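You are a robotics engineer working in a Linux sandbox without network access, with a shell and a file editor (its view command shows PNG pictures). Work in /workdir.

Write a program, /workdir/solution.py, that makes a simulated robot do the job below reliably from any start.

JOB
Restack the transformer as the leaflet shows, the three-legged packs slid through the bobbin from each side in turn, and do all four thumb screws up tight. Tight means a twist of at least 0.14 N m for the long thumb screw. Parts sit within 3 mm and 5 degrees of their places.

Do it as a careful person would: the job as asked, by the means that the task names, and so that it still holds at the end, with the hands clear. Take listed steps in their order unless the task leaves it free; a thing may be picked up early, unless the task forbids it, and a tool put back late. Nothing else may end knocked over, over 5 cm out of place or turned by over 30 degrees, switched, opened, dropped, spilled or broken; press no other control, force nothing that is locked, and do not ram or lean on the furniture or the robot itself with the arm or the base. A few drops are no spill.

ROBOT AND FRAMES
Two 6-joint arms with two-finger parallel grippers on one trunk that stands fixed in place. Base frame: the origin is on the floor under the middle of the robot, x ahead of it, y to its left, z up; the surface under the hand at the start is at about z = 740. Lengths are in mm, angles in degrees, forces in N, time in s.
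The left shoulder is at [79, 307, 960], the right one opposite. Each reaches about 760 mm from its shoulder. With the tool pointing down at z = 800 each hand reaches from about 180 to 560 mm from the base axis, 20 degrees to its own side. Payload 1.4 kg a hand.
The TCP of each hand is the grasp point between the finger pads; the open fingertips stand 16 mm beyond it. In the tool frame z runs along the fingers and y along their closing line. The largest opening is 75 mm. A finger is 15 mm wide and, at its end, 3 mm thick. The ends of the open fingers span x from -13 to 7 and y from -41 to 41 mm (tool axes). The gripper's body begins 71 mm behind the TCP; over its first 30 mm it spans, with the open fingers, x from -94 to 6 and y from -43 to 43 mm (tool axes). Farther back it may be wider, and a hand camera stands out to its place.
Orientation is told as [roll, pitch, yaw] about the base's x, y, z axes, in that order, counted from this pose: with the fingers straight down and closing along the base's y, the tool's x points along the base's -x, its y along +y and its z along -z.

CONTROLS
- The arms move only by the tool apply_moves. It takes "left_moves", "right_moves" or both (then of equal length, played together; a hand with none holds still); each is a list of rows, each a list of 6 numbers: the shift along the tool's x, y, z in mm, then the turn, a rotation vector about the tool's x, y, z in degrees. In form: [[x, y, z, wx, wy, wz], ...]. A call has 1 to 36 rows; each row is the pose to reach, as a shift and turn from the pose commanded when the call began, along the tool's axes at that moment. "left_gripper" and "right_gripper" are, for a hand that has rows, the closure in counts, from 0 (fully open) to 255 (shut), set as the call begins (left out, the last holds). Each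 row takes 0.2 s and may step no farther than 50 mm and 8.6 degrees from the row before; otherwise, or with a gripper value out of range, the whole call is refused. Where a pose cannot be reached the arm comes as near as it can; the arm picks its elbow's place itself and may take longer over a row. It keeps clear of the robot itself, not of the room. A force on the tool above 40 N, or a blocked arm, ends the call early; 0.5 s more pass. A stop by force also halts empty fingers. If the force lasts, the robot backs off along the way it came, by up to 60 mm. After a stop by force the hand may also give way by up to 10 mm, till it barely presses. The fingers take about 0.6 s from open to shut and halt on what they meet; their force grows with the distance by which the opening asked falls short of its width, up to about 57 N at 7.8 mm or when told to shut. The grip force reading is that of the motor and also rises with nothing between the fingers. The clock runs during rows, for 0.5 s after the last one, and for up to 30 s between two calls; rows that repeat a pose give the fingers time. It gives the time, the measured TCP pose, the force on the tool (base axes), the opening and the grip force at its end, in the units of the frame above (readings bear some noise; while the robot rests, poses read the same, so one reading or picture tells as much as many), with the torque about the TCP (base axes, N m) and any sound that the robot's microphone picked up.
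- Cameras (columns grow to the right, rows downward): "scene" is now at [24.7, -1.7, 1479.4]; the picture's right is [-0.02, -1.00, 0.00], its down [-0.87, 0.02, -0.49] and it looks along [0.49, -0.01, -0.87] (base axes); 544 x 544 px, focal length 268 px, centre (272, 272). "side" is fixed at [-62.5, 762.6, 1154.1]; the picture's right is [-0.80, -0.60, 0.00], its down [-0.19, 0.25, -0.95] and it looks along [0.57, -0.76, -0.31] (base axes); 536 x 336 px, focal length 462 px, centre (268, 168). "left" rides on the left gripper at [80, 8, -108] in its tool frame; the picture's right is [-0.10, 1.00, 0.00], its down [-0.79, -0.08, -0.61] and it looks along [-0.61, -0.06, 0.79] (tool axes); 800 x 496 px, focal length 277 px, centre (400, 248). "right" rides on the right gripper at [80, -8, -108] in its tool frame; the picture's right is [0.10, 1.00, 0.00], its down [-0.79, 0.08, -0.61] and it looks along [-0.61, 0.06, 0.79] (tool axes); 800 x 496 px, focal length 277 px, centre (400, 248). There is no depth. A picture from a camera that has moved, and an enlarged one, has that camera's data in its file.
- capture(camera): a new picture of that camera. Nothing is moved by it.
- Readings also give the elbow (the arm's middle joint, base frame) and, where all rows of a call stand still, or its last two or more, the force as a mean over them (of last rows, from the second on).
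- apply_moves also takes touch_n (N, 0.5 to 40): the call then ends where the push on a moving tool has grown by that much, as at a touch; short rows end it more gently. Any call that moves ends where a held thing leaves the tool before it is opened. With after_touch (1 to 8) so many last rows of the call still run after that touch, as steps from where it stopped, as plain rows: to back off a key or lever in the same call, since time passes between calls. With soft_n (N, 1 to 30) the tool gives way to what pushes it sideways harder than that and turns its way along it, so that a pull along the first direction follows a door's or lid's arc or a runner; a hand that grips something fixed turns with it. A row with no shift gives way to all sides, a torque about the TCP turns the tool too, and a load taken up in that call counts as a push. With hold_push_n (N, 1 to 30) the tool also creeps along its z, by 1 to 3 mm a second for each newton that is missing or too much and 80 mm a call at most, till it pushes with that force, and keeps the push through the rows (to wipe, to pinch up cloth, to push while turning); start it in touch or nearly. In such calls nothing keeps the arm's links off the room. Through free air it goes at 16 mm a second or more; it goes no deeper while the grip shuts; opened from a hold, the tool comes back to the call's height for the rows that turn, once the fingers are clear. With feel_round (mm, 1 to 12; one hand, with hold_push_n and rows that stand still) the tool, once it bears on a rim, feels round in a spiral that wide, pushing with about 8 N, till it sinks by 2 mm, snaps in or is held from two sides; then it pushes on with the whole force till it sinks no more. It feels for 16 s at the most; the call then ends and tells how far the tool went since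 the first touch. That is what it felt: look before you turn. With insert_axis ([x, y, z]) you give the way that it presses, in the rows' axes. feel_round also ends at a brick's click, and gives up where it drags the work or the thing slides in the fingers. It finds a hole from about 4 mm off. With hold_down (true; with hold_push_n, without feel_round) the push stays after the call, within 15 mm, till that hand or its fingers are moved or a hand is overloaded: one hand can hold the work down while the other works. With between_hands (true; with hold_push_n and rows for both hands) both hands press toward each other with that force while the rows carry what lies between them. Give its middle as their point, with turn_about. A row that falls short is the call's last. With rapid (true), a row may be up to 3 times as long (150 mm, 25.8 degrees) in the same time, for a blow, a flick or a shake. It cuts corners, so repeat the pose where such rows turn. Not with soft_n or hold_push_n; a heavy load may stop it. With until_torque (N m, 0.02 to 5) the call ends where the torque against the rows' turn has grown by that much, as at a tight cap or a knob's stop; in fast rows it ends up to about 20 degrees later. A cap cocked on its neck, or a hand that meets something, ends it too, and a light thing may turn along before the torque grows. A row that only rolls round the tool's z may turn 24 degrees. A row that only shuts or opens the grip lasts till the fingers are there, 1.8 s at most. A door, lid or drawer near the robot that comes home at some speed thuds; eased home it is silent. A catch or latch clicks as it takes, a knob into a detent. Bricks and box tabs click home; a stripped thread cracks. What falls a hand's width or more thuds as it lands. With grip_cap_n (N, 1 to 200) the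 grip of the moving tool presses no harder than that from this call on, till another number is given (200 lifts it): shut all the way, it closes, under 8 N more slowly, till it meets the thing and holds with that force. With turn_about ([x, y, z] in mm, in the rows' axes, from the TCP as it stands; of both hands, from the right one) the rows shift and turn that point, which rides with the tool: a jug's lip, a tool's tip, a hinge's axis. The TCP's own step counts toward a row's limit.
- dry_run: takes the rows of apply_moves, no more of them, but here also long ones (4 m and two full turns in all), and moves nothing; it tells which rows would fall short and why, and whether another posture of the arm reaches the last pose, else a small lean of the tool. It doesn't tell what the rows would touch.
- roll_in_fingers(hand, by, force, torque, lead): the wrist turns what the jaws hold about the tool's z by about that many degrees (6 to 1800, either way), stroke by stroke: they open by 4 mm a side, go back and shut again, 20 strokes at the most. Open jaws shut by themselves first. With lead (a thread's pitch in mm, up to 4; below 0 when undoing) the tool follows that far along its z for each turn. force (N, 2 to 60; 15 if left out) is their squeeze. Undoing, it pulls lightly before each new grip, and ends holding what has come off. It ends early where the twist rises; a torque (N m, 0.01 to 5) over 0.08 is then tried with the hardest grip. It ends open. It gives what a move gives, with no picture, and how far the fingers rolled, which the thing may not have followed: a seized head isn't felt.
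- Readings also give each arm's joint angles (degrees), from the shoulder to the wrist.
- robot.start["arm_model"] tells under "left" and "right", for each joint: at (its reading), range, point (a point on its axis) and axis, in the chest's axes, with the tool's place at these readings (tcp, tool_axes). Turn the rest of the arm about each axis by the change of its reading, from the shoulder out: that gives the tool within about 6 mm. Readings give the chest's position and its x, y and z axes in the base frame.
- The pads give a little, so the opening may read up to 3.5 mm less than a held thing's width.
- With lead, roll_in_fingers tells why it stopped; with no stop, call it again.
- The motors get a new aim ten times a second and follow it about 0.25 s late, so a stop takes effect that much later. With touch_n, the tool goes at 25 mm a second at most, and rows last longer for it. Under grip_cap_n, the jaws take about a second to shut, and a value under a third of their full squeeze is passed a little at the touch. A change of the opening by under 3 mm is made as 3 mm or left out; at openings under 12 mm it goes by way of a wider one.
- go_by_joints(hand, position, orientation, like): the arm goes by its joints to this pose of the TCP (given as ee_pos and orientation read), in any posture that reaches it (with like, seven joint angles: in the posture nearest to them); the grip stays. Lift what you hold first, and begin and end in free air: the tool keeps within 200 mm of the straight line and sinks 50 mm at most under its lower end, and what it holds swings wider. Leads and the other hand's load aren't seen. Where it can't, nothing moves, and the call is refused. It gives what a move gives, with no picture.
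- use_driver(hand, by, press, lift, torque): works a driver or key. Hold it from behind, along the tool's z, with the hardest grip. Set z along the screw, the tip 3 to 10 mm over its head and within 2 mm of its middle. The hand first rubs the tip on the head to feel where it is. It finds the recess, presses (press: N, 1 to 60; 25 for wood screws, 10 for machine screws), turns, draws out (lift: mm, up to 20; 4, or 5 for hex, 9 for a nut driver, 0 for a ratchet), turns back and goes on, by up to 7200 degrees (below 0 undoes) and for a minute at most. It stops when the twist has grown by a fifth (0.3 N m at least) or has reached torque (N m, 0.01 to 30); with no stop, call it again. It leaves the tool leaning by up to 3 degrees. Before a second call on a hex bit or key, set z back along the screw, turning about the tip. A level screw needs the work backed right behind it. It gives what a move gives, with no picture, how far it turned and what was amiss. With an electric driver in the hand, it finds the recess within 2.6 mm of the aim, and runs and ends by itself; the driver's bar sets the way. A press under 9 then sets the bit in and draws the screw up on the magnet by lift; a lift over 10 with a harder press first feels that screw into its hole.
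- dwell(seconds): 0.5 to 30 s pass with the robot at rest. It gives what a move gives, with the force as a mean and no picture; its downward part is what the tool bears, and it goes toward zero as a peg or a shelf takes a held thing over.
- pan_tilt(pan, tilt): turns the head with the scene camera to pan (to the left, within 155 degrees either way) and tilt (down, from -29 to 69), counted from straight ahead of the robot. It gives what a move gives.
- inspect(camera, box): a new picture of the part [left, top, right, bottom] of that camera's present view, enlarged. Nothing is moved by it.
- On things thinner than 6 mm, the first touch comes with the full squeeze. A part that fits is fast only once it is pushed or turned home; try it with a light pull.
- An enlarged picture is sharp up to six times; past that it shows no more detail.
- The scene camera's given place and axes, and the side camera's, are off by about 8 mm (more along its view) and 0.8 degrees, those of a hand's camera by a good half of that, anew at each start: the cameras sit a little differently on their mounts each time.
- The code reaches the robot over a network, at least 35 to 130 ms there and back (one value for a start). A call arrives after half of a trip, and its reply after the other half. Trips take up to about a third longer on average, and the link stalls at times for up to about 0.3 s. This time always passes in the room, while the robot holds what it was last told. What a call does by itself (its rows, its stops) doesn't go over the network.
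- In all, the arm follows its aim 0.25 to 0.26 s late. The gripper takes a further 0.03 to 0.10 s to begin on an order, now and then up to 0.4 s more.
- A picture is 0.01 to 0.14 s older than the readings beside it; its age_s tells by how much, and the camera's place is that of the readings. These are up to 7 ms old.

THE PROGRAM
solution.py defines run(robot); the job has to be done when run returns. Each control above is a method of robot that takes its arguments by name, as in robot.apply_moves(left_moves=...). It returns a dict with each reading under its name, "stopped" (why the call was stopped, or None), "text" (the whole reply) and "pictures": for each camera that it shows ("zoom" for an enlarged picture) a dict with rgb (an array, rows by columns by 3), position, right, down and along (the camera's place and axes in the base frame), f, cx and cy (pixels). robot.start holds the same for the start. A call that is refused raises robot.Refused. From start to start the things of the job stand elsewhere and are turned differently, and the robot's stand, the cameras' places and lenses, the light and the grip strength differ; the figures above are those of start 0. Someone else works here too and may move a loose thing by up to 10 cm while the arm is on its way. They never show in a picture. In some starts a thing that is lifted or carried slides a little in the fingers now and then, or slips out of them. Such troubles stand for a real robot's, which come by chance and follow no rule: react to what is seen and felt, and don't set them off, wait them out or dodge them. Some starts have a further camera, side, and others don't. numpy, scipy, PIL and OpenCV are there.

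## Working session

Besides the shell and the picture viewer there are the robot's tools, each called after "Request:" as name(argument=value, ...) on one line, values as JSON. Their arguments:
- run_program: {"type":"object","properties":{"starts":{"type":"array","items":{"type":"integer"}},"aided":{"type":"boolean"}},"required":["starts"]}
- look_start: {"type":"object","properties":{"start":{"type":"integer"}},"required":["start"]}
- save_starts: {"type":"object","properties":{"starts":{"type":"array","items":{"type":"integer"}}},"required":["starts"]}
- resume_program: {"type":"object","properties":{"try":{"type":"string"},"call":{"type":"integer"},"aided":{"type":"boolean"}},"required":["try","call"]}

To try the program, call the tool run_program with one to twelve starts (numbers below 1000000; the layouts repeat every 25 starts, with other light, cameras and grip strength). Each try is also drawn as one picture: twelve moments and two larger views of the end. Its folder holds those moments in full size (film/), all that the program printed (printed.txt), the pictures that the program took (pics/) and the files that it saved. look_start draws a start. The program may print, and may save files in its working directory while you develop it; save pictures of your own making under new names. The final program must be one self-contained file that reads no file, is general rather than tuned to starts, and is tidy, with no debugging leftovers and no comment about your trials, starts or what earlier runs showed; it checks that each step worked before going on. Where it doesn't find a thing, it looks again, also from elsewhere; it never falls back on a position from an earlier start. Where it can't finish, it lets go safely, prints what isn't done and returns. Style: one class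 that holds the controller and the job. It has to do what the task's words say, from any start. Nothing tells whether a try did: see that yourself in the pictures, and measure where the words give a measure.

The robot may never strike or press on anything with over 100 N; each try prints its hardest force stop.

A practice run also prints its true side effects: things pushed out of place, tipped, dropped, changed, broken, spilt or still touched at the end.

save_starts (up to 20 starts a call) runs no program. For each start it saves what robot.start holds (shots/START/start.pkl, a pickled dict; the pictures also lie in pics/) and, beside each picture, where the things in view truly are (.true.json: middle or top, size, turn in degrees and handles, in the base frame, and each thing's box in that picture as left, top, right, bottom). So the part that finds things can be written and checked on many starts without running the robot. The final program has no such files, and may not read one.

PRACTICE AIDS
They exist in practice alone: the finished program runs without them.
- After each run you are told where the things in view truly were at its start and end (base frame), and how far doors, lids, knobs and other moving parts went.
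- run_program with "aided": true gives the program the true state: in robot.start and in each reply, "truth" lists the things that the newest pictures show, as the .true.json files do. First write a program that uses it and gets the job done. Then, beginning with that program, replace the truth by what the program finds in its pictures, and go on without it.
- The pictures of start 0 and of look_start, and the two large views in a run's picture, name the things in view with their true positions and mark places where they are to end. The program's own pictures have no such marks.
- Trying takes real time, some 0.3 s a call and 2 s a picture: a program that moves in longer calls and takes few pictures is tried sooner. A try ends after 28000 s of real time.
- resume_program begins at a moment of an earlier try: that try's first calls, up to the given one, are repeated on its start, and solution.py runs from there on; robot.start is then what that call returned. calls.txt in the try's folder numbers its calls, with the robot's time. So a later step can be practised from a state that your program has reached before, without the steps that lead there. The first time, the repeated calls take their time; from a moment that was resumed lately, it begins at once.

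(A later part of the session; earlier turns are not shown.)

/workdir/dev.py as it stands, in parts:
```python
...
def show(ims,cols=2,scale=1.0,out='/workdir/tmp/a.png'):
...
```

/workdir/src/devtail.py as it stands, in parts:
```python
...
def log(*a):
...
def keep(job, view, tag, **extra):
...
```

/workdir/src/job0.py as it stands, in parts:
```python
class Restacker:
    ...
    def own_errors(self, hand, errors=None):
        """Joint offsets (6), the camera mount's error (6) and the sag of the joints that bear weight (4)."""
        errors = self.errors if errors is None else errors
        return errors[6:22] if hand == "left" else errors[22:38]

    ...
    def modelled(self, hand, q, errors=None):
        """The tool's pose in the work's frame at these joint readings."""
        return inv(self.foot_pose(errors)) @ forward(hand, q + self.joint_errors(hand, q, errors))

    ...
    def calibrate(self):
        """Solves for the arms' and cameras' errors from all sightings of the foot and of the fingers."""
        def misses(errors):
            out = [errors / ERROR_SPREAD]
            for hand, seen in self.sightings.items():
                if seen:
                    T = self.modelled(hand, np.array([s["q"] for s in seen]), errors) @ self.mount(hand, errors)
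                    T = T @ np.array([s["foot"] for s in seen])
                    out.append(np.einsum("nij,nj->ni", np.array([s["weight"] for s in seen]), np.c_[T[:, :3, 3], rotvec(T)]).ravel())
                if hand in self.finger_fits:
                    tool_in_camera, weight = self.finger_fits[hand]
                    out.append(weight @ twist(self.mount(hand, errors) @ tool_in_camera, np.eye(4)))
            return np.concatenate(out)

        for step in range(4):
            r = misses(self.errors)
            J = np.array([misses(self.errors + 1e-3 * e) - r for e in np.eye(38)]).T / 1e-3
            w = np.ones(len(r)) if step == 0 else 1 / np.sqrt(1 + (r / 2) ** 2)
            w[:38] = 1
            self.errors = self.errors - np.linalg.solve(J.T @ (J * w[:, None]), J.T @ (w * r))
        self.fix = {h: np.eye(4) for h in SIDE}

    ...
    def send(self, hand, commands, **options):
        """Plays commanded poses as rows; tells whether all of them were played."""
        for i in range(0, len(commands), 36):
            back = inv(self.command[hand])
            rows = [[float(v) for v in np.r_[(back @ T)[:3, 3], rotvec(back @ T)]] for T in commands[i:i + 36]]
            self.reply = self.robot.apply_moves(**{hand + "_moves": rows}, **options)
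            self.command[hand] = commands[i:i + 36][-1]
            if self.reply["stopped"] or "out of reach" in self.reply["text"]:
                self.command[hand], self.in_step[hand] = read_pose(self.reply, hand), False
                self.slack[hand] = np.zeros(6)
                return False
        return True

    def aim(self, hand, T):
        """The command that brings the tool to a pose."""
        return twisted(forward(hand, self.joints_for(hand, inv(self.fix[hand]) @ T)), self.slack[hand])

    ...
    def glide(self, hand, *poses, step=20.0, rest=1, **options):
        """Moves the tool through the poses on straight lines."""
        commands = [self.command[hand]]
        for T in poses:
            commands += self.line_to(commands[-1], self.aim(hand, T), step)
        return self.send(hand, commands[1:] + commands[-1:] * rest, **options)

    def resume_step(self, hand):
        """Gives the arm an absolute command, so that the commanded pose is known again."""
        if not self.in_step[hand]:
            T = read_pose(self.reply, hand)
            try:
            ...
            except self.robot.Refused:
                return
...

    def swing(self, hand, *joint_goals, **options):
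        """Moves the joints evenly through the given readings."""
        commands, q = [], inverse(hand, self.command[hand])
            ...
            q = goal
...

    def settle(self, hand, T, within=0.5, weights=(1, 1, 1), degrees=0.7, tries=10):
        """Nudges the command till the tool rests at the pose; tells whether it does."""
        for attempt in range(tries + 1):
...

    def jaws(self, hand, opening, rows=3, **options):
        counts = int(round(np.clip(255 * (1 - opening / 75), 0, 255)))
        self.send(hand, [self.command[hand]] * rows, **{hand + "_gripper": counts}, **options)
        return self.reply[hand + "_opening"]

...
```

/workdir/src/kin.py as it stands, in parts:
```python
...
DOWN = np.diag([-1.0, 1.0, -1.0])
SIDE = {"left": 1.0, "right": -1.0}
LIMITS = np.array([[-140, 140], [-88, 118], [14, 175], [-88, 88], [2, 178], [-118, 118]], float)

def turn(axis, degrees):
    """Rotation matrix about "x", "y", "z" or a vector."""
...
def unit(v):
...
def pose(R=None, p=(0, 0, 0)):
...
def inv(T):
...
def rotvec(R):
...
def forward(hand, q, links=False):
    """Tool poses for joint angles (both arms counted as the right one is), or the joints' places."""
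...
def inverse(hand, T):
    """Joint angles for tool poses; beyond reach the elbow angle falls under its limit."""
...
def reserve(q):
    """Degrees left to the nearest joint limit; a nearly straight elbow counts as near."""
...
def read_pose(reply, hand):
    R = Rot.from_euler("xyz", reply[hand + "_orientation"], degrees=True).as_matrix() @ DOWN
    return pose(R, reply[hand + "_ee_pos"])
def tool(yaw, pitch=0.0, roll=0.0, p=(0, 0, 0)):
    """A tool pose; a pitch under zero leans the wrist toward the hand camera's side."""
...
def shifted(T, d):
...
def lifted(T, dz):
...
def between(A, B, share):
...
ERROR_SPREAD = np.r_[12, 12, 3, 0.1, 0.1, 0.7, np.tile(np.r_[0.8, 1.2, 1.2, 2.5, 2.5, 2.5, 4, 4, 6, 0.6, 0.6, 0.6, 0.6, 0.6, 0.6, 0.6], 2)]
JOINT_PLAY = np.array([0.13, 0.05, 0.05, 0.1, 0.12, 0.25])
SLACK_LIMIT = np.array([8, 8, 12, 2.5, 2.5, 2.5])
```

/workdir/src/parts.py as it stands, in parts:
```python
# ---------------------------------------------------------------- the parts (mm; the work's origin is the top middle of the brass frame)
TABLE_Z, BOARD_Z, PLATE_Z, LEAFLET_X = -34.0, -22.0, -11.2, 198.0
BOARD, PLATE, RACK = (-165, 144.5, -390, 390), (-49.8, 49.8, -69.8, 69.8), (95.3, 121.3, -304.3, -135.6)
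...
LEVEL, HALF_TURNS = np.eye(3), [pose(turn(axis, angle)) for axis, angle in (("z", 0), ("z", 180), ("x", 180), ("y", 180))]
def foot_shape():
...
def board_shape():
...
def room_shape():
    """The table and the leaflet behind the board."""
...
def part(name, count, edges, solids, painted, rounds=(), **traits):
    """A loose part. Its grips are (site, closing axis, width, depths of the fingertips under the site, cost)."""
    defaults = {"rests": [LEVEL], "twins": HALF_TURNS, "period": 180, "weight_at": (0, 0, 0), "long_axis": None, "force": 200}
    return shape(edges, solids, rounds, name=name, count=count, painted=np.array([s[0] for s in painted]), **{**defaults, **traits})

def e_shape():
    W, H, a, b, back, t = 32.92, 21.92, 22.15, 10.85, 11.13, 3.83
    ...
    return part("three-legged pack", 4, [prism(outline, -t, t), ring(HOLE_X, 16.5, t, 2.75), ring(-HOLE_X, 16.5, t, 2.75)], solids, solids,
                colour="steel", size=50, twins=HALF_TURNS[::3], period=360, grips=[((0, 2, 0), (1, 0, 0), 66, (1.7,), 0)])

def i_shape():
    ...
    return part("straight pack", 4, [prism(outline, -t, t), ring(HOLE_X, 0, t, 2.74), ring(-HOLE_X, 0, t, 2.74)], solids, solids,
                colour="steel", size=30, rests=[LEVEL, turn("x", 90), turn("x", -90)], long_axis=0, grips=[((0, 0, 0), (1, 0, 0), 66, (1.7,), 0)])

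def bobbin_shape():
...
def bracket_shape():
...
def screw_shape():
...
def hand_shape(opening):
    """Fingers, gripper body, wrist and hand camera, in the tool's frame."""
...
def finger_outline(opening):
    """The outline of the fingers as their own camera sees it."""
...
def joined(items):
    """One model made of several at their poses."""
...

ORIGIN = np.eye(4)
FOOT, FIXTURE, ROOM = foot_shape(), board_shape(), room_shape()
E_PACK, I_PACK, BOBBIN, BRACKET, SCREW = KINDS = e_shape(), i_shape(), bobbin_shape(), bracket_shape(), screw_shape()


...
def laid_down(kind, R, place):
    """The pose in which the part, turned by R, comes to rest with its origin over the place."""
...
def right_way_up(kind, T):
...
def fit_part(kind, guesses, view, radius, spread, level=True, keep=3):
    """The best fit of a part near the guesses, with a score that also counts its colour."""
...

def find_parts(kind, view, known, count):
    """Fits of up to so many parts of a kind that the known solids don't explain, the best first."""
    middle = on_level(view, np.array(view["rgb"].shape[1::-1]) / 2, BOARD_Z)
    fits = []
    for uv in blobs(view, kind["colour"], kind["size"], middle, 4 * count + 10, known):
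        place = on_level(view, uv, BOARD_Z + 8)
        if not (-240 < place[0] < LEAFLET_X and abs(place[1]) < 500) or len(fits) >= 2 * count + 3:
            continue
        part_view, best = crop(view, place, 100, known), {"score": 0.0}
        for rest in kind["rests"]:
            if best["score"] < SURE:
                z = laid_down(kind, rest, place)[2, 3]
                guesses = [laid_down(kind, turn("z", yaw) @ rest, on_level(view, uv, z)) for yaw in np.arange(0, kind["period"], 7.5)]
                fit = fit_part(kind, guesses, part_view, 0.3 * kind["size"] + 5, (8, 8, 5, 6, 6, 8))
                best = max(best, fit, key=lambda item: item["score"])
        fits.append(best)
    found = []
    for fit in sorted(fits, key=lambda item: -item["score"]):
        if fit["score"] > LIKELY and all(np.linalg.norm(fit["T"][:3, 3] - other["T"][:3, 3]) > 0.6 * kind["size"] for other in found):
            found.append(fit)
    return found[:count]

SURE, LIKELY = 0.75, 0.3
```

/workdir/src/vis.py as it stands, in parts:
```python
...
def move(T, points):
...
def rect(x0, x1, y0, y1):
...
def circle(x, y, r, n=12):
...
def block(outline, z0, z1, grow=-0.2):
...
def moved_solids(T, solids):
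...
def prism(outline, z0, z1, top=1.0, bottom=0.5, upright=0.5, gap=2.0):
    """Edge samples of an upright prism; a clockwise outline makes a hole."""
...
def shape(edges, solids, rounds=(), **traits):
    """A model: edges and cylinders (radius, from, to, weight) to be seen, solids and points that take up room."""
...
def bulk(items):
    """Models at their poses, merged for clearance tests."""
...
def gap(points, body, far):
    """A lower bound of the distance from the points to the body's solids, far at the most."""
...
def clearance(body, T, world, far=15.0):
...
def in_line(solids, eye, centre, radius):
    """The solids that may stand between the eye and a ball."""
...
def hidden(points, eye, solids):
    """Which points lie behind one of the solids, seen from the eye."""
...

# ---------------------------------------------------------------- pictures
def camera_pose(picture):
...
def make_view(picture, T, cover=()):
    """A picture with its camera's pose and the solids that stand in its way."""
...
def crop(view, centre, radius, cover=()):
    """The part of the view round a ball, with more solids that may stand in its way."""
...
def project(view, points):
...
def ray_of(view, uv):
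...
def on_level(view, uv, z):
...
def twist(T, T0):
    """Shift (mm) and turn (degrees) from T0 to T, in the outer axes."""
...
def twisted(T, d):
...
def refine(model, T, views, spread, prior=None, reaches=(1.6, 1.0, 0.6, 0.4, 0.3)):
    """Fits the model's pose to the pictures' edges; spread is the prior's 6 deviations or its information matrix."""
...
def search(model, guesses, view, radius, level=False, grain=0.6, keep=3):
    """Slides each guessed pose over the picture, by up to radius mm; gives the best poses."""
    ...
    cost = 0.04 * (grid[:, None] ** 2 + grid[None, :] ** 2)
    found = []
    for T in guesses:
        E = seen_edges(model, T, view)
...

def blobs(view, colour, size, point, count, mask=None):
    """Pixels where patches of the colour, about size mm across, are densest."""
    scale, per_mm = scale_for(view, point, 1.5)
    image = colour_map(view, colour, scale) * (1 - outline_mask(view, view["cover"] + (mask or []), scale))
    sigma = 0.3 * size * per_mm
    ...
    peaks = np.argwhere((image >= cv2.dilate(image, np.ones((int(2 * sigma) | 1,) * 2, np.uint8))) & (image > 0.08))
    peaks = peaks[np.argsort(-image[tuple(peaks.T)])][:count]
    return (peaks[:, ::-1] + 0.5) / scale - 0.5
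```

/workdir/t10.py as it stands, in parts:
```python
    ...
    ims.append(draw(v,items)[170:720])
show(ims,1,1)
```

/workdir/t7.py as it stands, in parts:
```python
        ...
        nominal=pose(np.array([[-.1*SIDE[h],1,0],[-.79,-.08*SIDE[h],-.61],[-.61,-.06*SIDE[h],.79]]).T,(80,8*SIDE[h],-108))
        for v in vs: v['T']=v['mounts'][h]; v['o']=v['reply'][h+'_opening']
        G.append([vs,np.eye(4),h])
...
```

View /workdir/tmp/a.png

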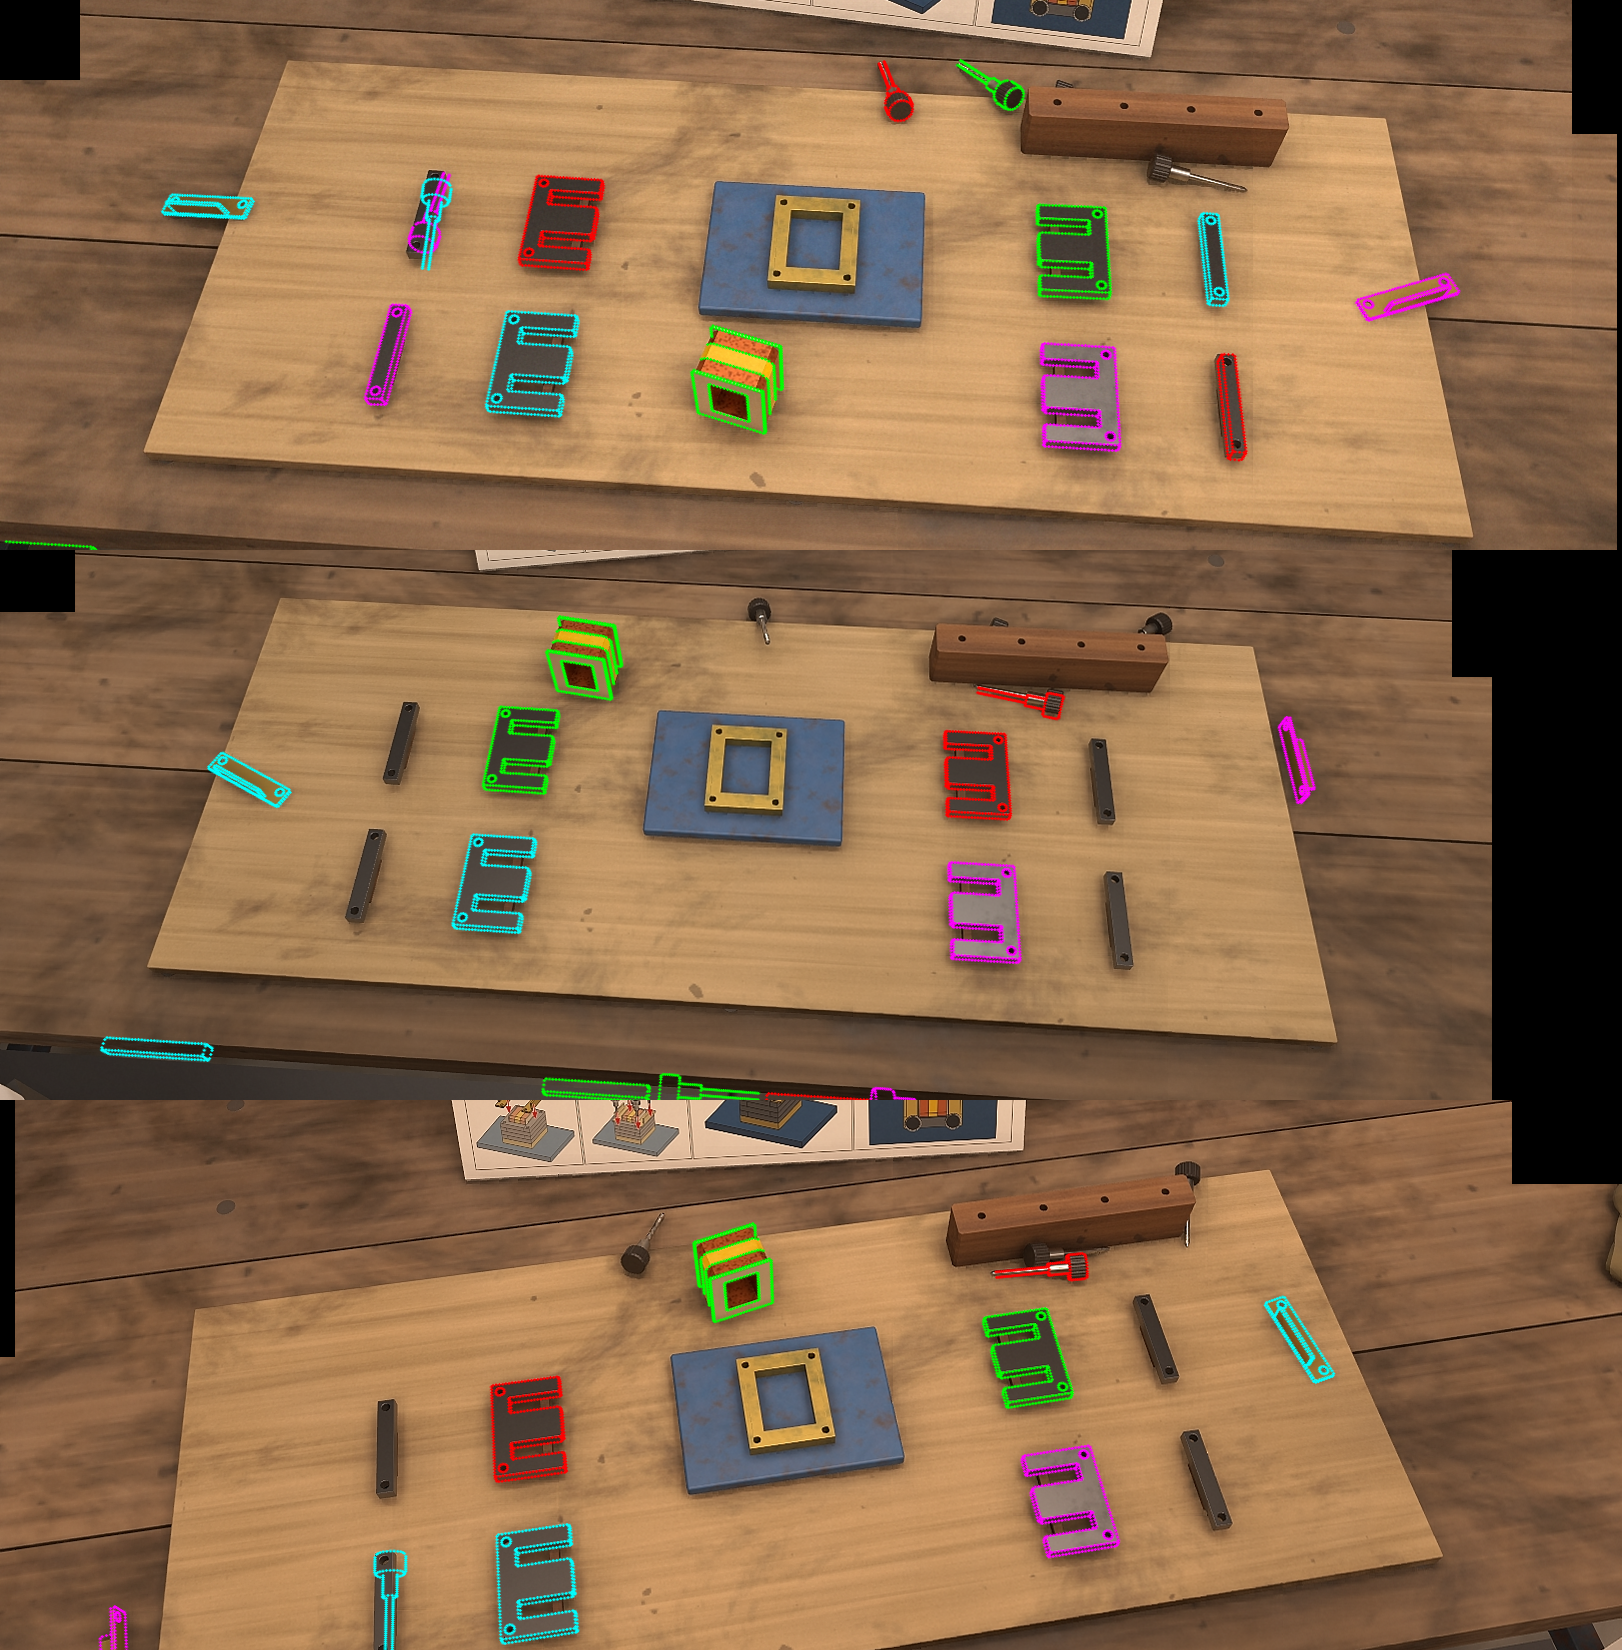

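```bash
cd /workdir && python3 - <<'EOF'
s=open('src/parts.py').read()
s=s.replace('TABLE_Z, BOARD_Z, PLATE_Z, LEAFLET_X = -34.0, -22.0, -11.2, 198.0','TABLE_Z, BOARD_Z, PLATE_Z, TABLE_EDGE_X, LEAFLET_X = -34.0, -22.0, -11.2, -205.0, 198.0')
s=s.replace('"long_axis": None, "force": 200}','"long_axis": None, "force": 200, "rails": None}')
s=s.replace('''twins=HALF_TURNS[::3], period=360, grips=[((0, 2, 0), (1, 0, 0), 66, (1.7,), 0)])''','''twins=HALF_TURNS[::3], period=360, grips=[((0, 2, 0), (1, 0, 0), 66, (1.7,), 0)],
                rails=rails_shape(rect(-25, 25, 13, 20), rect(-25, 25, -11, -4)))''')
s=s.replace('''long_axis=0, grips=[((0, 0, 0), (1, 0, 0), 66, (1.7,), 0)])''','''long_axis=0, grips=[((0, 0, 0), (1, 0, 0), 66, (1.7,), 0)],
                rails=rails_shape(rect(-17, 17, -4, 4)))''')
s=s.replace('''def e_shape():''','''def rails_shape(*outlines):
    """The wooden strips on which a pack is laid out, in the pack's frame."""
    return shape([prism(r, -11, -5, gap=4) for r in outlines], [block(r, -11, -5) for r in outlines])


def e_shape():''')
a=s.index('def find_parts'); b=s.index('    found = []\n    for fit in sorted(fits')
s=s[:a]+'''def find_parts(kind, view, known, count):
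    """Fits of up to so many parts of a kind that the known solids don't explain, the best first."""
    middle = on_level(view, np.array(view["rgb"].shape[1::-1]) / 2, BOARD_Z)
    seeds = blobs(view, kind["colour"], kind["size"], middle, known)
    x, y, _ = on_level(view, seeds, TABLE_Z).T
    fits = []
    for uv in seeds[(x > TABLE_EDGE_X) & (x < LEAFLET_X + 60) & (np.abs(y) < 510) & (ray_of(view, seeds)[:, 2] < -0.2)][:2 * count + 3]:
        place, best = on_level(view, uv, BOARD_Z + 8), {"score": 0.0}
        part_view = crop(view, place, 100, known)
        for rest in kind["rests"]:
            if best["score"] < SURE:
                rise = 7.0 if kind["rails"] and rest is LEVEL else 0.0
                place = on_level(view, uv, laid_down(kind, rest, place)[2, 3] + rise)
                guesses = [lifted(laid_down(kind, turn("z", yaw) @ rest, place), rise) for yaw in np.arange(0, kind["period"], 7.5)]
                fit = fit_part(kind, guesses, part_view, 0.4 * kind["size"] + 5, (8, 8, 5, 6, 6, 8))
                best = max(best, fit, key=lambda item: item["score"])
        fits.append(best)
        if sum(fit["score"] > SURE for fit in fits) > count:
            break
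'''+s[b:]
s=s.replace('''

SURE, LIKELY = 0.75, 0.3
''','''

def grip_options(kind, T):
    """Ways to take the part that lies at T: the tool's poses, and for each the part's width and a cost."""
    poses, widths, costs = [], [], []
    for site, axis, width, depths, price in kind["grips"]:
        if axis is None:
            lines = [(turn(T[:3, 2], roll) @ unit(np.cross([0, 0, 1], T[:3, 2])), abs(roll) / 20) for roll in (0, 14, -14, 28, -28)]
        else:
            lines = [(T[:3, :3] @ axis, 0.0)]
        for closing, extra in lines:
            if abs(closing[2]) > 0.6:
                continue
            down = unit(closing * closing[2] - [0, 0, 1])
            for y in (closing, -closing):
                for pitch in range(-50, 31, 8):
                    R = np.array([np.cross(y, down), y, down]).T @ turn("y", pitch)
                    lowest = ((FINGERTIP - PAD) @ R.T @ down).max()
                    for k, depth in enumerate(depths):
                        poses.append(pose(R, move(T, site) - R @ PAD + (depth - lowest) * down))
                        widths.append(width)
                        costs.append(price + extra + 0.7 * k + ((pitch + 10) / 45) ** 2)
    return np.array(poses).reshape(-1, 4, 4), np.array(widths), np.array(costs)
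''')
s=s.replace('''ORIGIN = np.eye(4)
''','''ORIGIN = np.eye(4)
PAD, FINGERTIP = np.array([0, 0, 12.5]), np.array([(6.2, 0, 15.7), (-4.2, 0, 15.7)])
SURE, LIKELY = 0.72, 0.5
''')
open('src/parts.py','w').write(s)
s=open('src/vis.py').read()
s=s.replace('def blobs(view, colour, size, point, count, mask=None):','def blobs(view, colour, size, point, known=()):').replace('view["cover"] + (mask or [])','view["cover"] + list(known)').replace('''-image[tuple(peaks.T)])][:count]''','''-image[tuple(peaks.T)])]''').replace('are densest."""','are densest, the densest first."""')
open('src/vis.py','w').write(s)
EOF
sed -i 's/^show(ims,1,1)/show(ims,1,.7)/' t10.py; python3 t10.py
cat > src/job.py <<'EOF'


class Restacker:
    """The controller of the two arms, and the job of restacking the transformer."""

    def __init__(self, robot):
        self.robot, self.reply = robot, robot.start
        pictures = robot.start["pictures"]
        self.command = {h: read_pose(self.reply, h) for h in SIDE}
        self.in_step = {h: False for h in SIDE}
        self.mounts = {h: inv(self.command[h]) @ camera_pose(pictures[h]) for h in SIDE}
        self.lenses = {c: make_view(pictures[c], ORIGIN) for c in ("left", "right", "scene")}
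        self.scene_pose = ORIGIN
        self.foot_guess = pose(None, [460, 30, TABLE_HEIGHT - TABLE_Z])
        self.errors = np.zeros(len(ERROR_SPREAD))
        self.sightings = {h: [] for h in SIDE}
        self.finger_fits = {}
        self.fix = {h: ORIGIN for h in SIDE}
        self.slack = {h: np.zeros(6) for h in SIDE}
        self.things, self.rails, self.held = [], [], None

    # ------------------------------------------------------------ where the hands truly are
    def own_errors(self, hand, errors=None):
        """Joint offsets (6), the camera mount's error (6) and the sag of the joints that bear weight (4)."""
        errors = self.errors if errors is None else errors
        return errors[6:22] if hand == "left" else errors[22:38]

    def foot_pose(self, errors=None):
        return twisted(self.foot_guess, (self.errors if errors is None else errors)[:6])

    def mount(self, hand, errors=None):
        return twisted(self.mounts[hand], self.own_errors(hand, errors)[6:12])

    def joint_errors(self, hand, q, errors=None):
        own, a = self.own_errors(hand, errors), np.radians(q)
        forearm, wrist = a[..., 1] + a[..., 2] - 0.24, a[..., 1] + a[..., 2] + a[..., 3]
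        load = np.stack([np.sin(a[..., 1]) - 0.7, np.sin(forearm) - 0.9, np.sin(wrist), np.cos(a[..., 4])], -1)
        offsets = np.zeros(np.shape(q)) + own[:6]
        offsets[..., 1:5] += own[12:16] * load
        return offsets

    def modelled(self, hand, q, errors=None):
        """The tool's pose in the work's frame at these joint readings."""
        return inv(self.foot_pose(errors)) @ forward(hand, q + self.joint_errors(hand, q, errors))

    def joints(self, hand):
        return inverse(hand, read_pose(self.reply, hand))

    def tool_pose(self, hand):
        return self.fix[hand] @ self.modelled(hand, self.joints(hand))

    def joints_for(self, hand, T):
        q = inverse(hand, self.foot_pose() @ inv(self.fix[hand]) @ T)
        return q - self.joint_errors(hand, q)

    def opening(self, hand):
        return self.reply[hand + "_opening"]

    def calibrate(self):
        """Solves for the arms' and cameras' errors from all sightings of the foot and of the fingers."""
        def misses(errors):
            out = [errors / ERROR_SPREAD]
            for hand, seen in self.sightings.items():
                if seen:
                    T = self.modelled(hand, np.array([s["q"] for s in seen]), errors) @ self.mount(hand, errors)
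                    T = T @ np.array([s["foot"] for s in seen])
                    out.append(np.einsum("nij,nj->ni", np.array([s["weight"] for s in seen]), np.c_[T[:, :3, 3], rotvec(T)]).ravel())
                if hand in self.finger_fits:
                    tool_in_camera, weight = self.finger_fits[hand]
                    out.append(weight @ twist(self.mount(hand, errors) @ tool_in_camera, ORIGIN))
            return np.concatenate(out)

        for step in range(3):
            r = misses(self.errors)
            J = np.array([misses(self.errors + 1e-3 * e) - r for e in np.eye(len(self.errors))]).T / 1e-3
            w = np.ones(len(r)) if step == 0 else 1 / np.sqrt(1 + (r / 2) ** 2)
            w[:len(self.errors)] = 1
            self.errors = self.errors - np.linalg.solve(J.T @ (J * w[:, None]), J.T @ (w * r))
        self.fix = {h: ORIGIN for h in SIDE}

    def add_sighting(self, hand, view, fit):
        q = self.joints(hand)
        T = self.modelled(hand, q + np.vstack([np.zeros(6), np.diag(JOINT_PLAY)]))
        T = T[1:] @ inv(T[0])
        play = np.c_[T[:, :3, 3], rotvec(T)]
        spread = np.linalg.inv(fit["info"]) + play.T @ play + np.diag([0.15, 0.15, 0.15, 0.05, 0.05, 0.05]) ** 2
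        self.sightings[hand].append({"q": q, "foot": inv(view["T"]) @ fit["T"], "weight": np.linalg.cholesky(np.linalg.inv(spread)).T})
        self.calibrate()

    # ------------------------------------------------------------ motion
    def send(self, hand, commands, **options):
        """Plays commanded poses as rows; tells whether all of them were played."""
        for i in range(0, len(commands), 36):
            back = inv(self.command[hand])
            rows = [[float(v) for v in np.r_[(back @ T)[:3, 3], rotvec(back @ T)]] for T in commands[i:i + 36]]
            self.reply = self.robot.apply_moves(**{hand + "_moves": rows}, **options)
            self.command[hand] = commands[i:i + 36][-1]
            if self.reply["stopped"] or "out of reach" in self.reply["text"]:
                log('STOP', self.reply["text"][:300])  #D
                self.command[hand], self.in_step[hand] = read_pose(self.reply, hand), False
                self.slack[hand] = np.zeros(6)
                return False
        return True

    def aim(self, hand, T):
        """The command that brings the tool to a pose."""
        return twisted(forward(hand, self.joints_for(hand, T)), self.slack[hand])

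    def glide(self, hand, *poses, step=15.0, rest=1, **options):
        """Moves the tool through the poses on straight lines."""
        commands = [self.command[hand]]
        for T in poses:
            start, end = commands[-1], self.aim(hand, T)
            d = twist(end, start)
            n = int(max(np.linalg.norm(d[:3]) / step, np.linalg.norm(d[3:]) / 8.2)) + 1
            commands += [between(start, end, k / n) for k in range(1, n + 1)]
        return self.send(hand, commands[1:] + commands[-1:] * rest, **options)

    def resume_step(self, hand):
        """Gives the arm an absolute command, so that the commanded pose is known again."""
        if not self.in_step[hand]:
            T = read_pose(self.reply, hand)
            try:
                self.reply = self.robot.go_by_joints(hand=hand, position=self.reply[hand + "_ee_pos"],
                                                     orientation=self.reply[hand + "_orientation"])
            except self.robot.Refused:
                return
            self.command[hand], self.in_step[hand] = T, True

    def swing(self, hand, *joint_goals):
        """Moves the joints evenly through the given readings."""
        commands, q = [], inverse(hand, self.command[hand])
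        for goal in joint_goals:
            T = forward(hand, q + np.linspace(0, 1, 21)[:, None] * (goal - q))
            shift = np.linalg.norm(np.diff(T[:, :3, 3], axis=0), axis=1).max()
            angle = np.linalg.norm(rotvec(T[1:] @ np.linalg.inv(T[:-1])), axis=1).max()
            n = int(20 * max(shift / (30 if self.holds(hand) else 45), angle / 8.2)) + 1
            commands += list(forward(hand, q + np.linspace(0, 1, n + 1)[1:, None] * (goal - q)))
            q = goal
        self.slack[hand] = np.zeros(6)
        return self.send(hand, commands + commands[-1:])

    def settle(self, hand, T, within=0.5, degrees=0.7, weights=(1, 1, 1), tries=10):
        """Nudges the command till the tool rests at the pose; tells whether it does."""
        for attempt in range(tries + 1):
            miss = twist(T, self.tool_pose(hand))
            if np.linalg.norm(miss[:3] * weights) < within and np.linalg.norm(miss[3:]) < degrees:
                return True
            if attempt < tries:
                if attempt or np.linalg.norm(twist(self.aim(hand, T), self.command[hand])) < 0.05:
                    self.slack[hand] = np.clip(self.slack[hand] + miss * np.repeat([0.6, 0.4], 3), -SLACK_LIMIT, SLACK_LIMIT)
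                if not self.glide(hand, T, rest=0):
                    break
        return False

    def jaws(self, hand, opening, rows=None, **options):
        counts = int(round(np.clip(255 * (1 - opening / 75), 0, 255)))
        rows = rows or 1 + int(abs(opening - self.opening(hand)) / 25)
        self.send(hand, [self.command[hand]] * rows, **{hand + "_gripper": counts}, **options)
        return self.opening(hand)

    # ------------------------------------------------------------ room to move
    def holds(self, hand):
        return self.held is not None and self.held["hand"] == hand

    def hand_items(self, hand, T=None):
        """The hand's shape and that of its load, with their poses."""
        T = self.tool_pose(hand) if T is None else T
        load = [(self.held["kind"], T @ self.held["grip"])] if self.holds(hand) else []
        return [(hand_shape(round(self.opening(hand))), T)] + load

    def arm_points(self, hand, q):
        links = move(inv(self.foot_pose()), forward(hand, q, links=True))
        return np.vstack([np.linspace(a, b, 6) for a, b in zip(links[1:], links[2:])])

    def lying(self, without=None):
        return [(t["kind"], t["T"]) for t in self.things if t is not self.held and t is not without]

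    def surroundings(self, hand, without=None):
        """All that the hand must keep off; the floors count a little lower than they are."""
        other = OTHER[hand]
        arm = [(LINK, pose(None, p)) for p in self.arm_points(other, self.joints(other))]
        floors = [(model, lifted(ORIGIN, -1.5)) for model in (ROOM, FIXTURE)]
        return bulk(floors + [(FOOT, ORIGIN)] + self.rails + self.lying(without) + self.hand_items(other) + arm)

    def room_at(self, hand, body, T, world, far=15.0):
        """The clearance of the hand and the arm with the tool at T."""
        arm = gap(self.arm_points(hand, self.joints_for(hand, T)), world, 45 + far) - 45
        return min(clearance(body, T, world, far), arm)

    def route(self, hand, goal, margin):
        """Joint goals that lead to the goal's readings over all obstacles."""
        world, body = self.surroundings(hand), bulk(self.hand_items(hand, ORIGIN))
        ends = [self.joints(hand), goal]
        poses = [self.fix[hand] @ self.modelled(hand, q) for q in ends]
        needs = [min(margin, clearance(body, T, world, margin) - 1.5) for T in poses]
        best = None
        for height, inward in ((-99, 0), (50, 0), (80, 0), (110, 0), (140, 30), (180, 60), (220, 120)):
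            path = list(ends)
            for k, T in enumerate(poses):
                if T[2, 3] < height - 10:
                    back = unit(np.r_[move(inv(self.foot_pose()), [60, 300 * SIDE[hand], 0])[:2] - T[:2, 3], 0])
                    via = self.joints_for(hand, shifted(T, inward * back + [0, 0, height - T[2, 3]]))
                    path.insert(len(path) - 1, np.clip(via, LIMITS[:, 0] + [4, 4, 20, 4, 4, 4], LIMITS[:, 1] - 4))
            steps = np.vstack([np.linspace(a, b, int(np.abs(b - a).max() / 4 + np.abs(b - a)[:3].max() / 2) + 2) for a, b in zip(path, path[1:])])
            worst = margin
            for q, T in zip(steps, self.fix[hand] @ self.modelled(hand, steps)):
                need = min([margin] + [n + 0.15 * np.linalg.norm(twist(T, end)) for n, end in zip(needs, poses)])
                worst = min(worst, clearance(body, T, world, margin) - need, gap(self.arm_points(hand, q), world, 60) - 45)
                if best and worst < best[0]:
                    break
            if best is None or worst > best[0]:
                best = worst, path[1:]
            if worst >= 0:
                break
        if best[0] < -0.7 * margin:
            raise RuntimeError("no free way for the %s hand" % hand)
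        return best[1]

    def travel(self, hand, T, margin=15.0):
        self.resume_step(hand)
        if not self.swing(hand, *self.route(hand, self.joints_for(hand, T), margin)):
            raise RuntimeError("the %s arm was stopped on its way" % hand)

    def park(self, hand):
        rest = inv(self.foot_pose()) @ tool(20 * SIDE[hand], 0, 0, [250, 520 * SIDE[hand], 1000])
        self.fix[hand] = ORIGIN
        if np.linalg.norm(twist(rest, self.tool_pose(hand))) > 40:
            self.travel(hand, rest, 25)

    # ------------------------------------------------------------ looking
    def cover(self, camera):
        """The solids of the hands and their loads that may stand in a camera's way."""
        solids = []
        for hand in SIDE:
            for k, (model, T) in enumerate(self.hand_items(hand)):
                solids += moved_solids(T, model["solids"][:9] if hand == camera and k == 0 else model["solids"])
        return solids

    def eye(self, camera):
        return self.scene_pose if camera == "scene" else self.tool_pose(camera) @ self.mount(camera)

    def picture(self, camera, points, margin=8.0):
        """A view of the camera, enlarged to hold the points and margin mm round them."""
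        lens = dict(self.lenses[camera], T=self.eye(camera))
        full = np.array(lens["rgb"].shape[1::-1])
        uv, depth = project(lens, points)
        pad = margin * lens["f"] / max(depth.mean(), 50)
        low, high = np.clip(uv.min(0) - pad, 0, full), np.clip(uv.max(0) + pad, 0, full)
        size = full * np.clip(((high - low) / full).max(), 1 / 6, 1)
        corner = np.clip((low + high - size) / 2, 0, full - size)
        reply = self.robot.inspect(camera=camera, box=[int(v) for v in np.r_[corner, corner + size]])
        return make_view(reply["pictures"]["zoom"], lens["T"], self.cover(camera))

    def overview(self):
        """Enlarged tiles of the scene camera over the whole board, joined into one view."""
        uv = project(dict(self.lenses["scene"], T=self.scene_pose), [(x, y, BOARD_Z) for x in (-205, 215) for y in (-490, 490)])[0]
        low, high = np.clip(uv.min(0), 0, 544), np.clip(uv.max(0), 0, 544)
        counts = np.ceil((high - low) / 105).astype(int)
        size = int(((high - low) / counts).max())
        left, top = np.clip((low + high - counts * size) / 2, 0, 544 - counts * size).astype(int).tolist()
        tiles = [[self.robot.inspect(camera="scene", box=[u, v, u + size, v + size])["pictures"]["zoom"]
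                  for u in range(left, left + counts[0] * size, size)] for v in range(top, top + counts[1] * size, size)]
        whole = dict(tiles[0][0], rgb=np.vstack([np.hstack([tile["rgb"] for tile in row]) for row in tiles]))
        return make_view(whole, self.scene_pose, self.cover("scene"))

    def viewpoints(self, hand, target, distances, heights=(35, 50, 65, 80)):
        """Reachable tool poses from which the hand's camera looks at the target past its fingers."""
        poses = []
        for height in heights:
            for bearing in range(0, 360, 20):
                towards = turn("z", bearing) @ turn("y", height)
                for spin in (0, 45, -45, 90, -90):
                    R = towards @ turn("x", spin) @ turn("y", -76) @ DOWN
                    poses += [pose(R, target - d * towards[:, 0] - R @ self.mount(hand)[:3, 3]) for d in distances]
        poses = np.array(poses)
        q = self.joints_for(hand, poses)
        return poses[reserve(q) > 6], q[reserve(q) > 6]

    def viewpoint(self, hand, points, cost, distances=(190, 240), blockers=(), margin=20.0, heights=(35, 50, 65, 80)):
        """The cheapest free pose for a look at the points; cost takes the sight line's direction and the joint angles."""
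        target = points.mean(0)
        world, body = self.surroundings(hand), bulk(self.hand_items(hand, ORIGIN))
        poses, q = self.viewpoints(hand, target, distances, heights)
        eyes = (poses @ self.mount(hand))[:, :3, 3]
        costs = np.array([cost(unit(target - eye), angles) for eye, angles in zip(eyes, q)])
        best, choice = np.inf, None
        for i in np.argsort(costs):
            if costs[i] >= best:
                break
            total = costs[i] + 8 * hidden(points, eyes[i], in_line(blockers, eyes[i], target, 50)).mean()
            if total < best and self.room_at(hand, body, poses[i], world, margin) > margin - 0.01:
                best, choice = total, poses[i]
        return choice

    def work_model(self):
        return joined([(FOOT, ORIGIN)] + [(t["kind"], t["T"]) for t in self.things if t["placed"]])

    def loose_solids(self, without=None):
        return [s for t in self.things if not t["placed"] and t is not self.held and t is not without
                for s in moved_solids(t["T"], t["kind"]["solids"])]

    def known_solids(self, without=None):
        return FOOT["solids"] + FIXTURE["solids"][1:] + [s for model, T in self.lying(without) for s in moved_solids(T, model["solids"])]

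    def fit_work(self, view, radius):
        """Where the foot with all that is stacked on it shows in the view."""
        work, view = self.work_model(), crop(view, ORIGIN[:3, 3], 130, self.loose_solids())
        spread = np.array([0.5, 0.5, 0.5, 0.12, 0.12, 0.15]) * radius
        guesses = [ORIGIN]
        if radius > 12:
            guesses = [pose(turn("z", yaw), step * unit(view["T"][:3, 3])) for yaw in (-6, -3, 0, 3, 6) for step in (-12, 0, 12)]
        starts = search(work, guesses, view, radius, grain=1.0 if radius > 12 else 0.6, keep=3 if radius > 12 else 1)
        reaches = (3, 2, 1.5, 1, 0.6, 0.4, 0.3) if radius > 12 else (1.5, 1, 0.6, 0.4, 0.3)
        fits = [refine(work, T, [view], spread, ORIGIN, reaches) for T in starts + ([ORIGIN] if radius < 5 else [])]
        return max(fits, key=lambda fit: fit["match"], default={"match": 0.0, "T": ORIGIN})

    def anchor(self, hand, view, T):
        """Corrects the hand's pose, and the view's, by the pose T at which the work was seen."""
        self.fix[hand] = inv(T) @ self.modelled(hand, self.joints(hand)) @ inv(self.modelled(hand, self.joints(hand))) @ self.fix[hand]
        view["T"], view["cover"] = self.eye(hand), self.cover(hand)

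    def find_foot(self):
        """Finds the foot with the scene camera, which sets the work's frame."""
        for pan, tilt in ((0, 58), (12, 52), (-12, 64)):
            self.reply = self.robot.pan_tilt(pan=pan, tilt=tilt)
            picture = self.robot.capture(camera="scene")["pictures"]["scene"]
            camera = camera_pose(picture)
            whole = make_view(picture, camera)
            for uv in blobs(whole, "blue", 110, self.foot_guess[:3, 3])[:4]:
                place = on_level(whole, uv, TABLE_HEIGHT - TABLE_Z + PLATE_Z) - [0, 0, PLATE_Z]
                self.scene_pose = inv(pose(None, place)) @ camera
                view = dict(self.picture("scene", FOOT["points"], 45), cover=[])
                starts = search(FOOT, [pose(turn("z", yaw)) for yaw in range(-12, 13, 4)], view, 35, grain=1.0)
                fit = max((refine(FOOT, T, [view], (20, 20, 20, 0.6, 0.6, 2), None, (3, 2, 1.5, 1, 0.6, 0.4)) for T in starts),
                          key=lambda item: item["match"], default={"match": 0.0})
                log('foot', place, fit["match"])  #D
                if fit["match"] > 0.55:
                    self.scene_pose = inv(fit["T"]) @ self.scene_pose
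                    middle = project(whole, place + fit["T"][:3, 3])[0]
                    self.foot_guess = pose(turn("z", rotvec(fit["T"])[2]), on_level(whole, middle, place[2]))
                    return
        raise RuntimeError("the transformer's foot was not found")

    def survey(self):
        """Looks over the whole board with the scene camera, the arms out of the way."""
        for hand in SIDE:
            self.park(hand)
        view = self.overview()
        fixture = joined([(FOOT, ORIGIN), (FIXTURE, ORIGIN)])
        fit = refine(fixture, ORIGIN, [dict(view, cover=view["cover"] + self.loose_solids(), cache={})], (2, 2, 4, 0.6, 0.6, 0.6), None, (5, 3, 2, 1.2, 0.8))
        log('survey', fit["match"], twist(fit["T"], ORIGIN))  #D
        if fit["match"] > 0.4:
            view["T"] = self.scene_pose = inv(fit["T"]) @ self.scene_pose
        self.notice(view, 6, KINDS)

    def refit(self, thing, view, radius, spread=(6, 6, 3, 5, 5, 8), level=True):
        """The part's fit near its known pose."""
        T = thing["T"]
        guesses = [pose(turn("z", yaw) @ T[:3, :3], T[:3, 3]) for yaw in ((-7, 0, 7) if radius > 6 else (0,))]
        return fit_part(thing["kind"], guesses, crop(view, T[:3, 3], 75 + radius, self.known_solids(thing)), radius, spread, level, keep=2)

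    def in_view(self, thing, view):
        """The share of the part that the view should show."""
        points = move(thing["T"], thing["kind"]["points"][::4])
        uv, depth = project(view, points)
        inside = (depth > 20) & (uv > 0).all(1) & (uv < view["rgb"].shape[1::-1]).all(1)
        blockers = in_line(view["cover"] + self.known_solids(thing), view["T"][:3, 3], thing["T"][:3, 3], 65)
        return float((inside & ~hidden(points, view["T"][:3, 3], blockers)).mean())

    def notice(self, view, radius, kinds):
        """Brings the list of loose parts up to date with a view."""
        for thing in [t for t in self.things if not t["placed"] and t is not self.held]:
            share = self.in_view(thing, view)
            if share > 0.45:
                fit = self.refit(thing, view, radius)
                log('  refit', thing["kind"]["name"], round(share, 2), round(fit["score"], 2), twist(fit.get("T", thing["T"]), thing["T"]))  #D
                if fit["score"] > LIKELY + 0.08:
                    thing["T"] = right_way_up(thing["kind"], fit["T"])
                elif share > 0.75:
                    self.things = [t for t in self.things if t is not thing]
        for kind in kinds:
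            missing = kind["count"] - sum(t["kind"] is kind for t in self.things)
            for fit in find_parts(kind, view, self.known_solids() + ROOM["solids"][1:], missing) if missing > 0 else []:
                log('  found', kind["name"], round(fit["score"], 2), twist(fit["T"], ORIGIN))  #D
                self.things.append({"kind": kind, "T": right_way_up(kind, fit["T"]), "placed": False})
        keep(self, view, 'notice')  #D

    def calibrate_fingers(self, hand):
        """Finds the fingers in their own camera's pictures, at two openings."""
        T, known = ORIGIN, np.diag(1 / np.array([6, 6, 8, 0.7, 0.7, 0.7]) ** 2)
        for opening in (40, 75):
            outline = finger_outline(self.jaws(hand, opening, 4))
            view = self.picture(hand, move(self.tool_pose(hand), outline["points"]), 14)
            view["T"], view["cover"] = self.mount(hand), []
            starts = [T]
            if opening < 75:
                starts = search(outline, [pose(None, step * unit(view["T"][:3, 3])) for step in (-10, -5, 0, 5, 10)], view, 14, keep=4)
            fit = max((refine(outline, start, [view], known, T, (2.5, 1.6, 1, 0.6, 0.4, 0.3)) for start in starts), key=lambda item: item["match"])
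            log(hand, 'fingers', round(fit["match"], 2), twist(fit["T"], ORIGIN))  #D
            if fit["match"] < 0.45:
                return
            T, known = fit["T"], fit["info"]
        spread = np.linalg.inv(known) + np.diag([0.1, 0.1, 0.1, 0.2, 0.1, 0.1]) ** 2
        self.finger_fits[hand] = inv(self.mount(hand)) @ T, np.linalg.cholesky(np.linalg.inv(spread)).T
        self.calibrate()

    def calibrate_arm(self, hand):
        """Looks at the foot from several postures, each as unlike the earlier ones as can be."""
        tried, frame = [], np.array([(x, y, 0.0) for x in (-30, 0, 30) for y in (-25, 0, 25)])

        def cost(direction, q):
            if not tried:
                return np.abs(q[3:] - [45, 90, 0]).sum() / 40 + abs(direction[2] + 0.85)
            strain = np.maximum(np.abs(q[3:] - [50, 90, 0]) - [45, 40, 100], 0).sum()
            return (strain - min(np.linalg.norm((q - other) * [2, 2, 1, 1, 1.3, 0.5]) for other in tried)) / 25

        while len(self.sightings[hand]) < 5 and len(tried) < 9:
            first = len(self.sightings[hand]) < 2
            T = self.viewpoint(hand, frame, cost, (240,) if first else (200,), self.loose_solids(), 45 if first else 25, (50, 65, 80))
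            if T is None:
                break
            self.travel(hand, T, 40 if first else 25)
            tried.append(self.joints(hand))
            if hand not in self.finger_fits:
                self.calibrate_fingers(hand)
            view = self.picture(hand, FOOT["points"], 30 if first else 10)
            fit = self.fit_work(view, 35 if first else 14)
            log(hand, 'sight', round(fit["match"], 2), twist(fit["T"], ORIGIN), tried[-1].round())  #D
            if fit["match"] > 0.55:
                self.add_sighting(hand, view, fit)
        if len(self.sightings[hand]) < 3:
            raise RuntimeError("the %s hand's camera doesn't find the foot" % hand)
        self.park(hand)

    def set_up(self):
        for hand in SIDE:
            self.park(hand)
        self.find_foot()
        self.survey()
        self.rails = [(t["kind"]["rails"], t["T"]) for t in self.things if t["kind"]["rails"]]
        for hand in SIDE:
            self.calibrate_arm(hand)
EOF
python3 - <<'EOF'
s=open('/workdir/src/job.py').read()
s=s.replace('''self.fix[hand] = inv(T) @ self.modelled(hand, self.joints(hand)) @ inv(self.modelled(hand, self.joints(hand))) @ self.fix[hand]''','self.fix[hand] = inv(T) @ self.fix[hand]')
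open('/workdir/src/job.py','w').write(s)
s=open('/workdir/src/kin.py').read()
s=s.replace('SIDE = {"left": 1.0, "right": -1.0}\n','SIDE, OTHER = {"left": 1.0, "right": -1.0}, {"left": "right", "right": "left"}\nTABLE_HEIGHT = 740.0\n')
open('/workdir/src/kin.py','w').write(s)
s=open('/workdir/src/parts.py').read()
s=s.replace('FOOT, FIXTURE, ROOM = foot_shape(), board_shape(), room_shape()\n','FOOT, FIXTURE, ROOM = foot_shape(), board_shape(), room_shape()\nLINK = shape([np.zeros((0, 13))], [block(circle(0, 0, 42, 8), -38, 38)])\n')
s=s.replace('E_PACK, I_PACK, BOBBIN, BRACKET, SCREW = KINDS = e_shape(), i_shape(), bobbin_shape(), bracket_shape(), screw_shape()','BOBBIN, E_PACK, I_PACK, BRACKET, SCREW = KINDS = bobbin_shape(), e_shape(), i_shape(), bracket_shape(), screw_shape()')
open('/workdir/src/parts.py','w').write(s)
EOF
```

```text
bobbin 1.7 [(0.81, 0.64, -106, 38, 2)]
three-legged pack 3.3 [(0.95, 0.71, -95, -166, -12), (0.9, 0.68, -95, 166, -11), (0.81, 0.6, 10, -166, -11), (0.8, 0.58, 11, 166, -12)]
straight pack 2.7 [(0.83, 0.69, 10, 256, -12), (0.81, 0.64, -95, 256, -12), (0.79, 0.64, 10, -255, -11), (0.77, 0.6, -96, -255, -11), (0.51, 0.54, -168, -82, -29)]
bracket 0.6 [(0.83, 0.59, -2, -378, -22), (0.76, 0.52, 19, 409, -27)]
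thumb screw 3.4 [(0.69, 0.59, 124, -50, -13), (0.69, 0.52, 139, -126, -12), (0.63, 0.49, 82, -227, -13)]
bobbin 1.4 [(0.8, 0.63, 84, 128, 2)]
three-legged pack 2.8 [(0.92, 0.68, -95, -166, -12), (0.9, 0.69, -95, 166, -11), (0.81, 0.61, 10, -166, -12), (0.8, 0.59, 10, 166, -12)]
straight pack 3.0 [(0.8, 0.63, -96, -255, -10), (0.79, 0.64, 10, 256, -12), (0.77, 0.59, -93, 259, -17), (0.72, 0.55, 13, -258, -17), (0.71, 0.55, 200, 210, -29)]
bracket 1.0 [(0.84, 0.6, 46, -403, -24), (0.68, 0.42, -20, 363, -22)]
thumb screw 3.2 [(0.82, 0.72, 162, -320, -25), (0.61, 0.52, 73, -226, -13), (0.54, 0.4, 192, 230, -25)]
bobbin 1.7 [(0.85, 0.69, 98, 20, 3)]
three-legged pack 3.7 [(0.92, 0.71, -95, -166, -11), (0.91, 0.67, -96, 166, -10), (0.83, 0.63, 10, 166, -11), (0.8, 0.61, 10, -166, -12), (0.59, 0.46, 108, -202, -11)]
straight pack 3.5 [(0.84, 0.66, 10, 256, -11), (0.82, 0.65, -96, -255, -11), (0.79, 0.6, -95, 255, -11), (0.73, 0.55, 10, -255, -11), (0.53, 0.46, 83, -195, -17)]
bracket 0.9 [(0.81, 0.57, -99, 413, -24), (0.8, 0.55, -1, -359, -21)]
thumb screw 3.9 [(0.73, 0.66, 143, -323, -13), (0.7, 0.59, 130, 86, -12), (0.62, 0.49, 76, -219, -13)]
```

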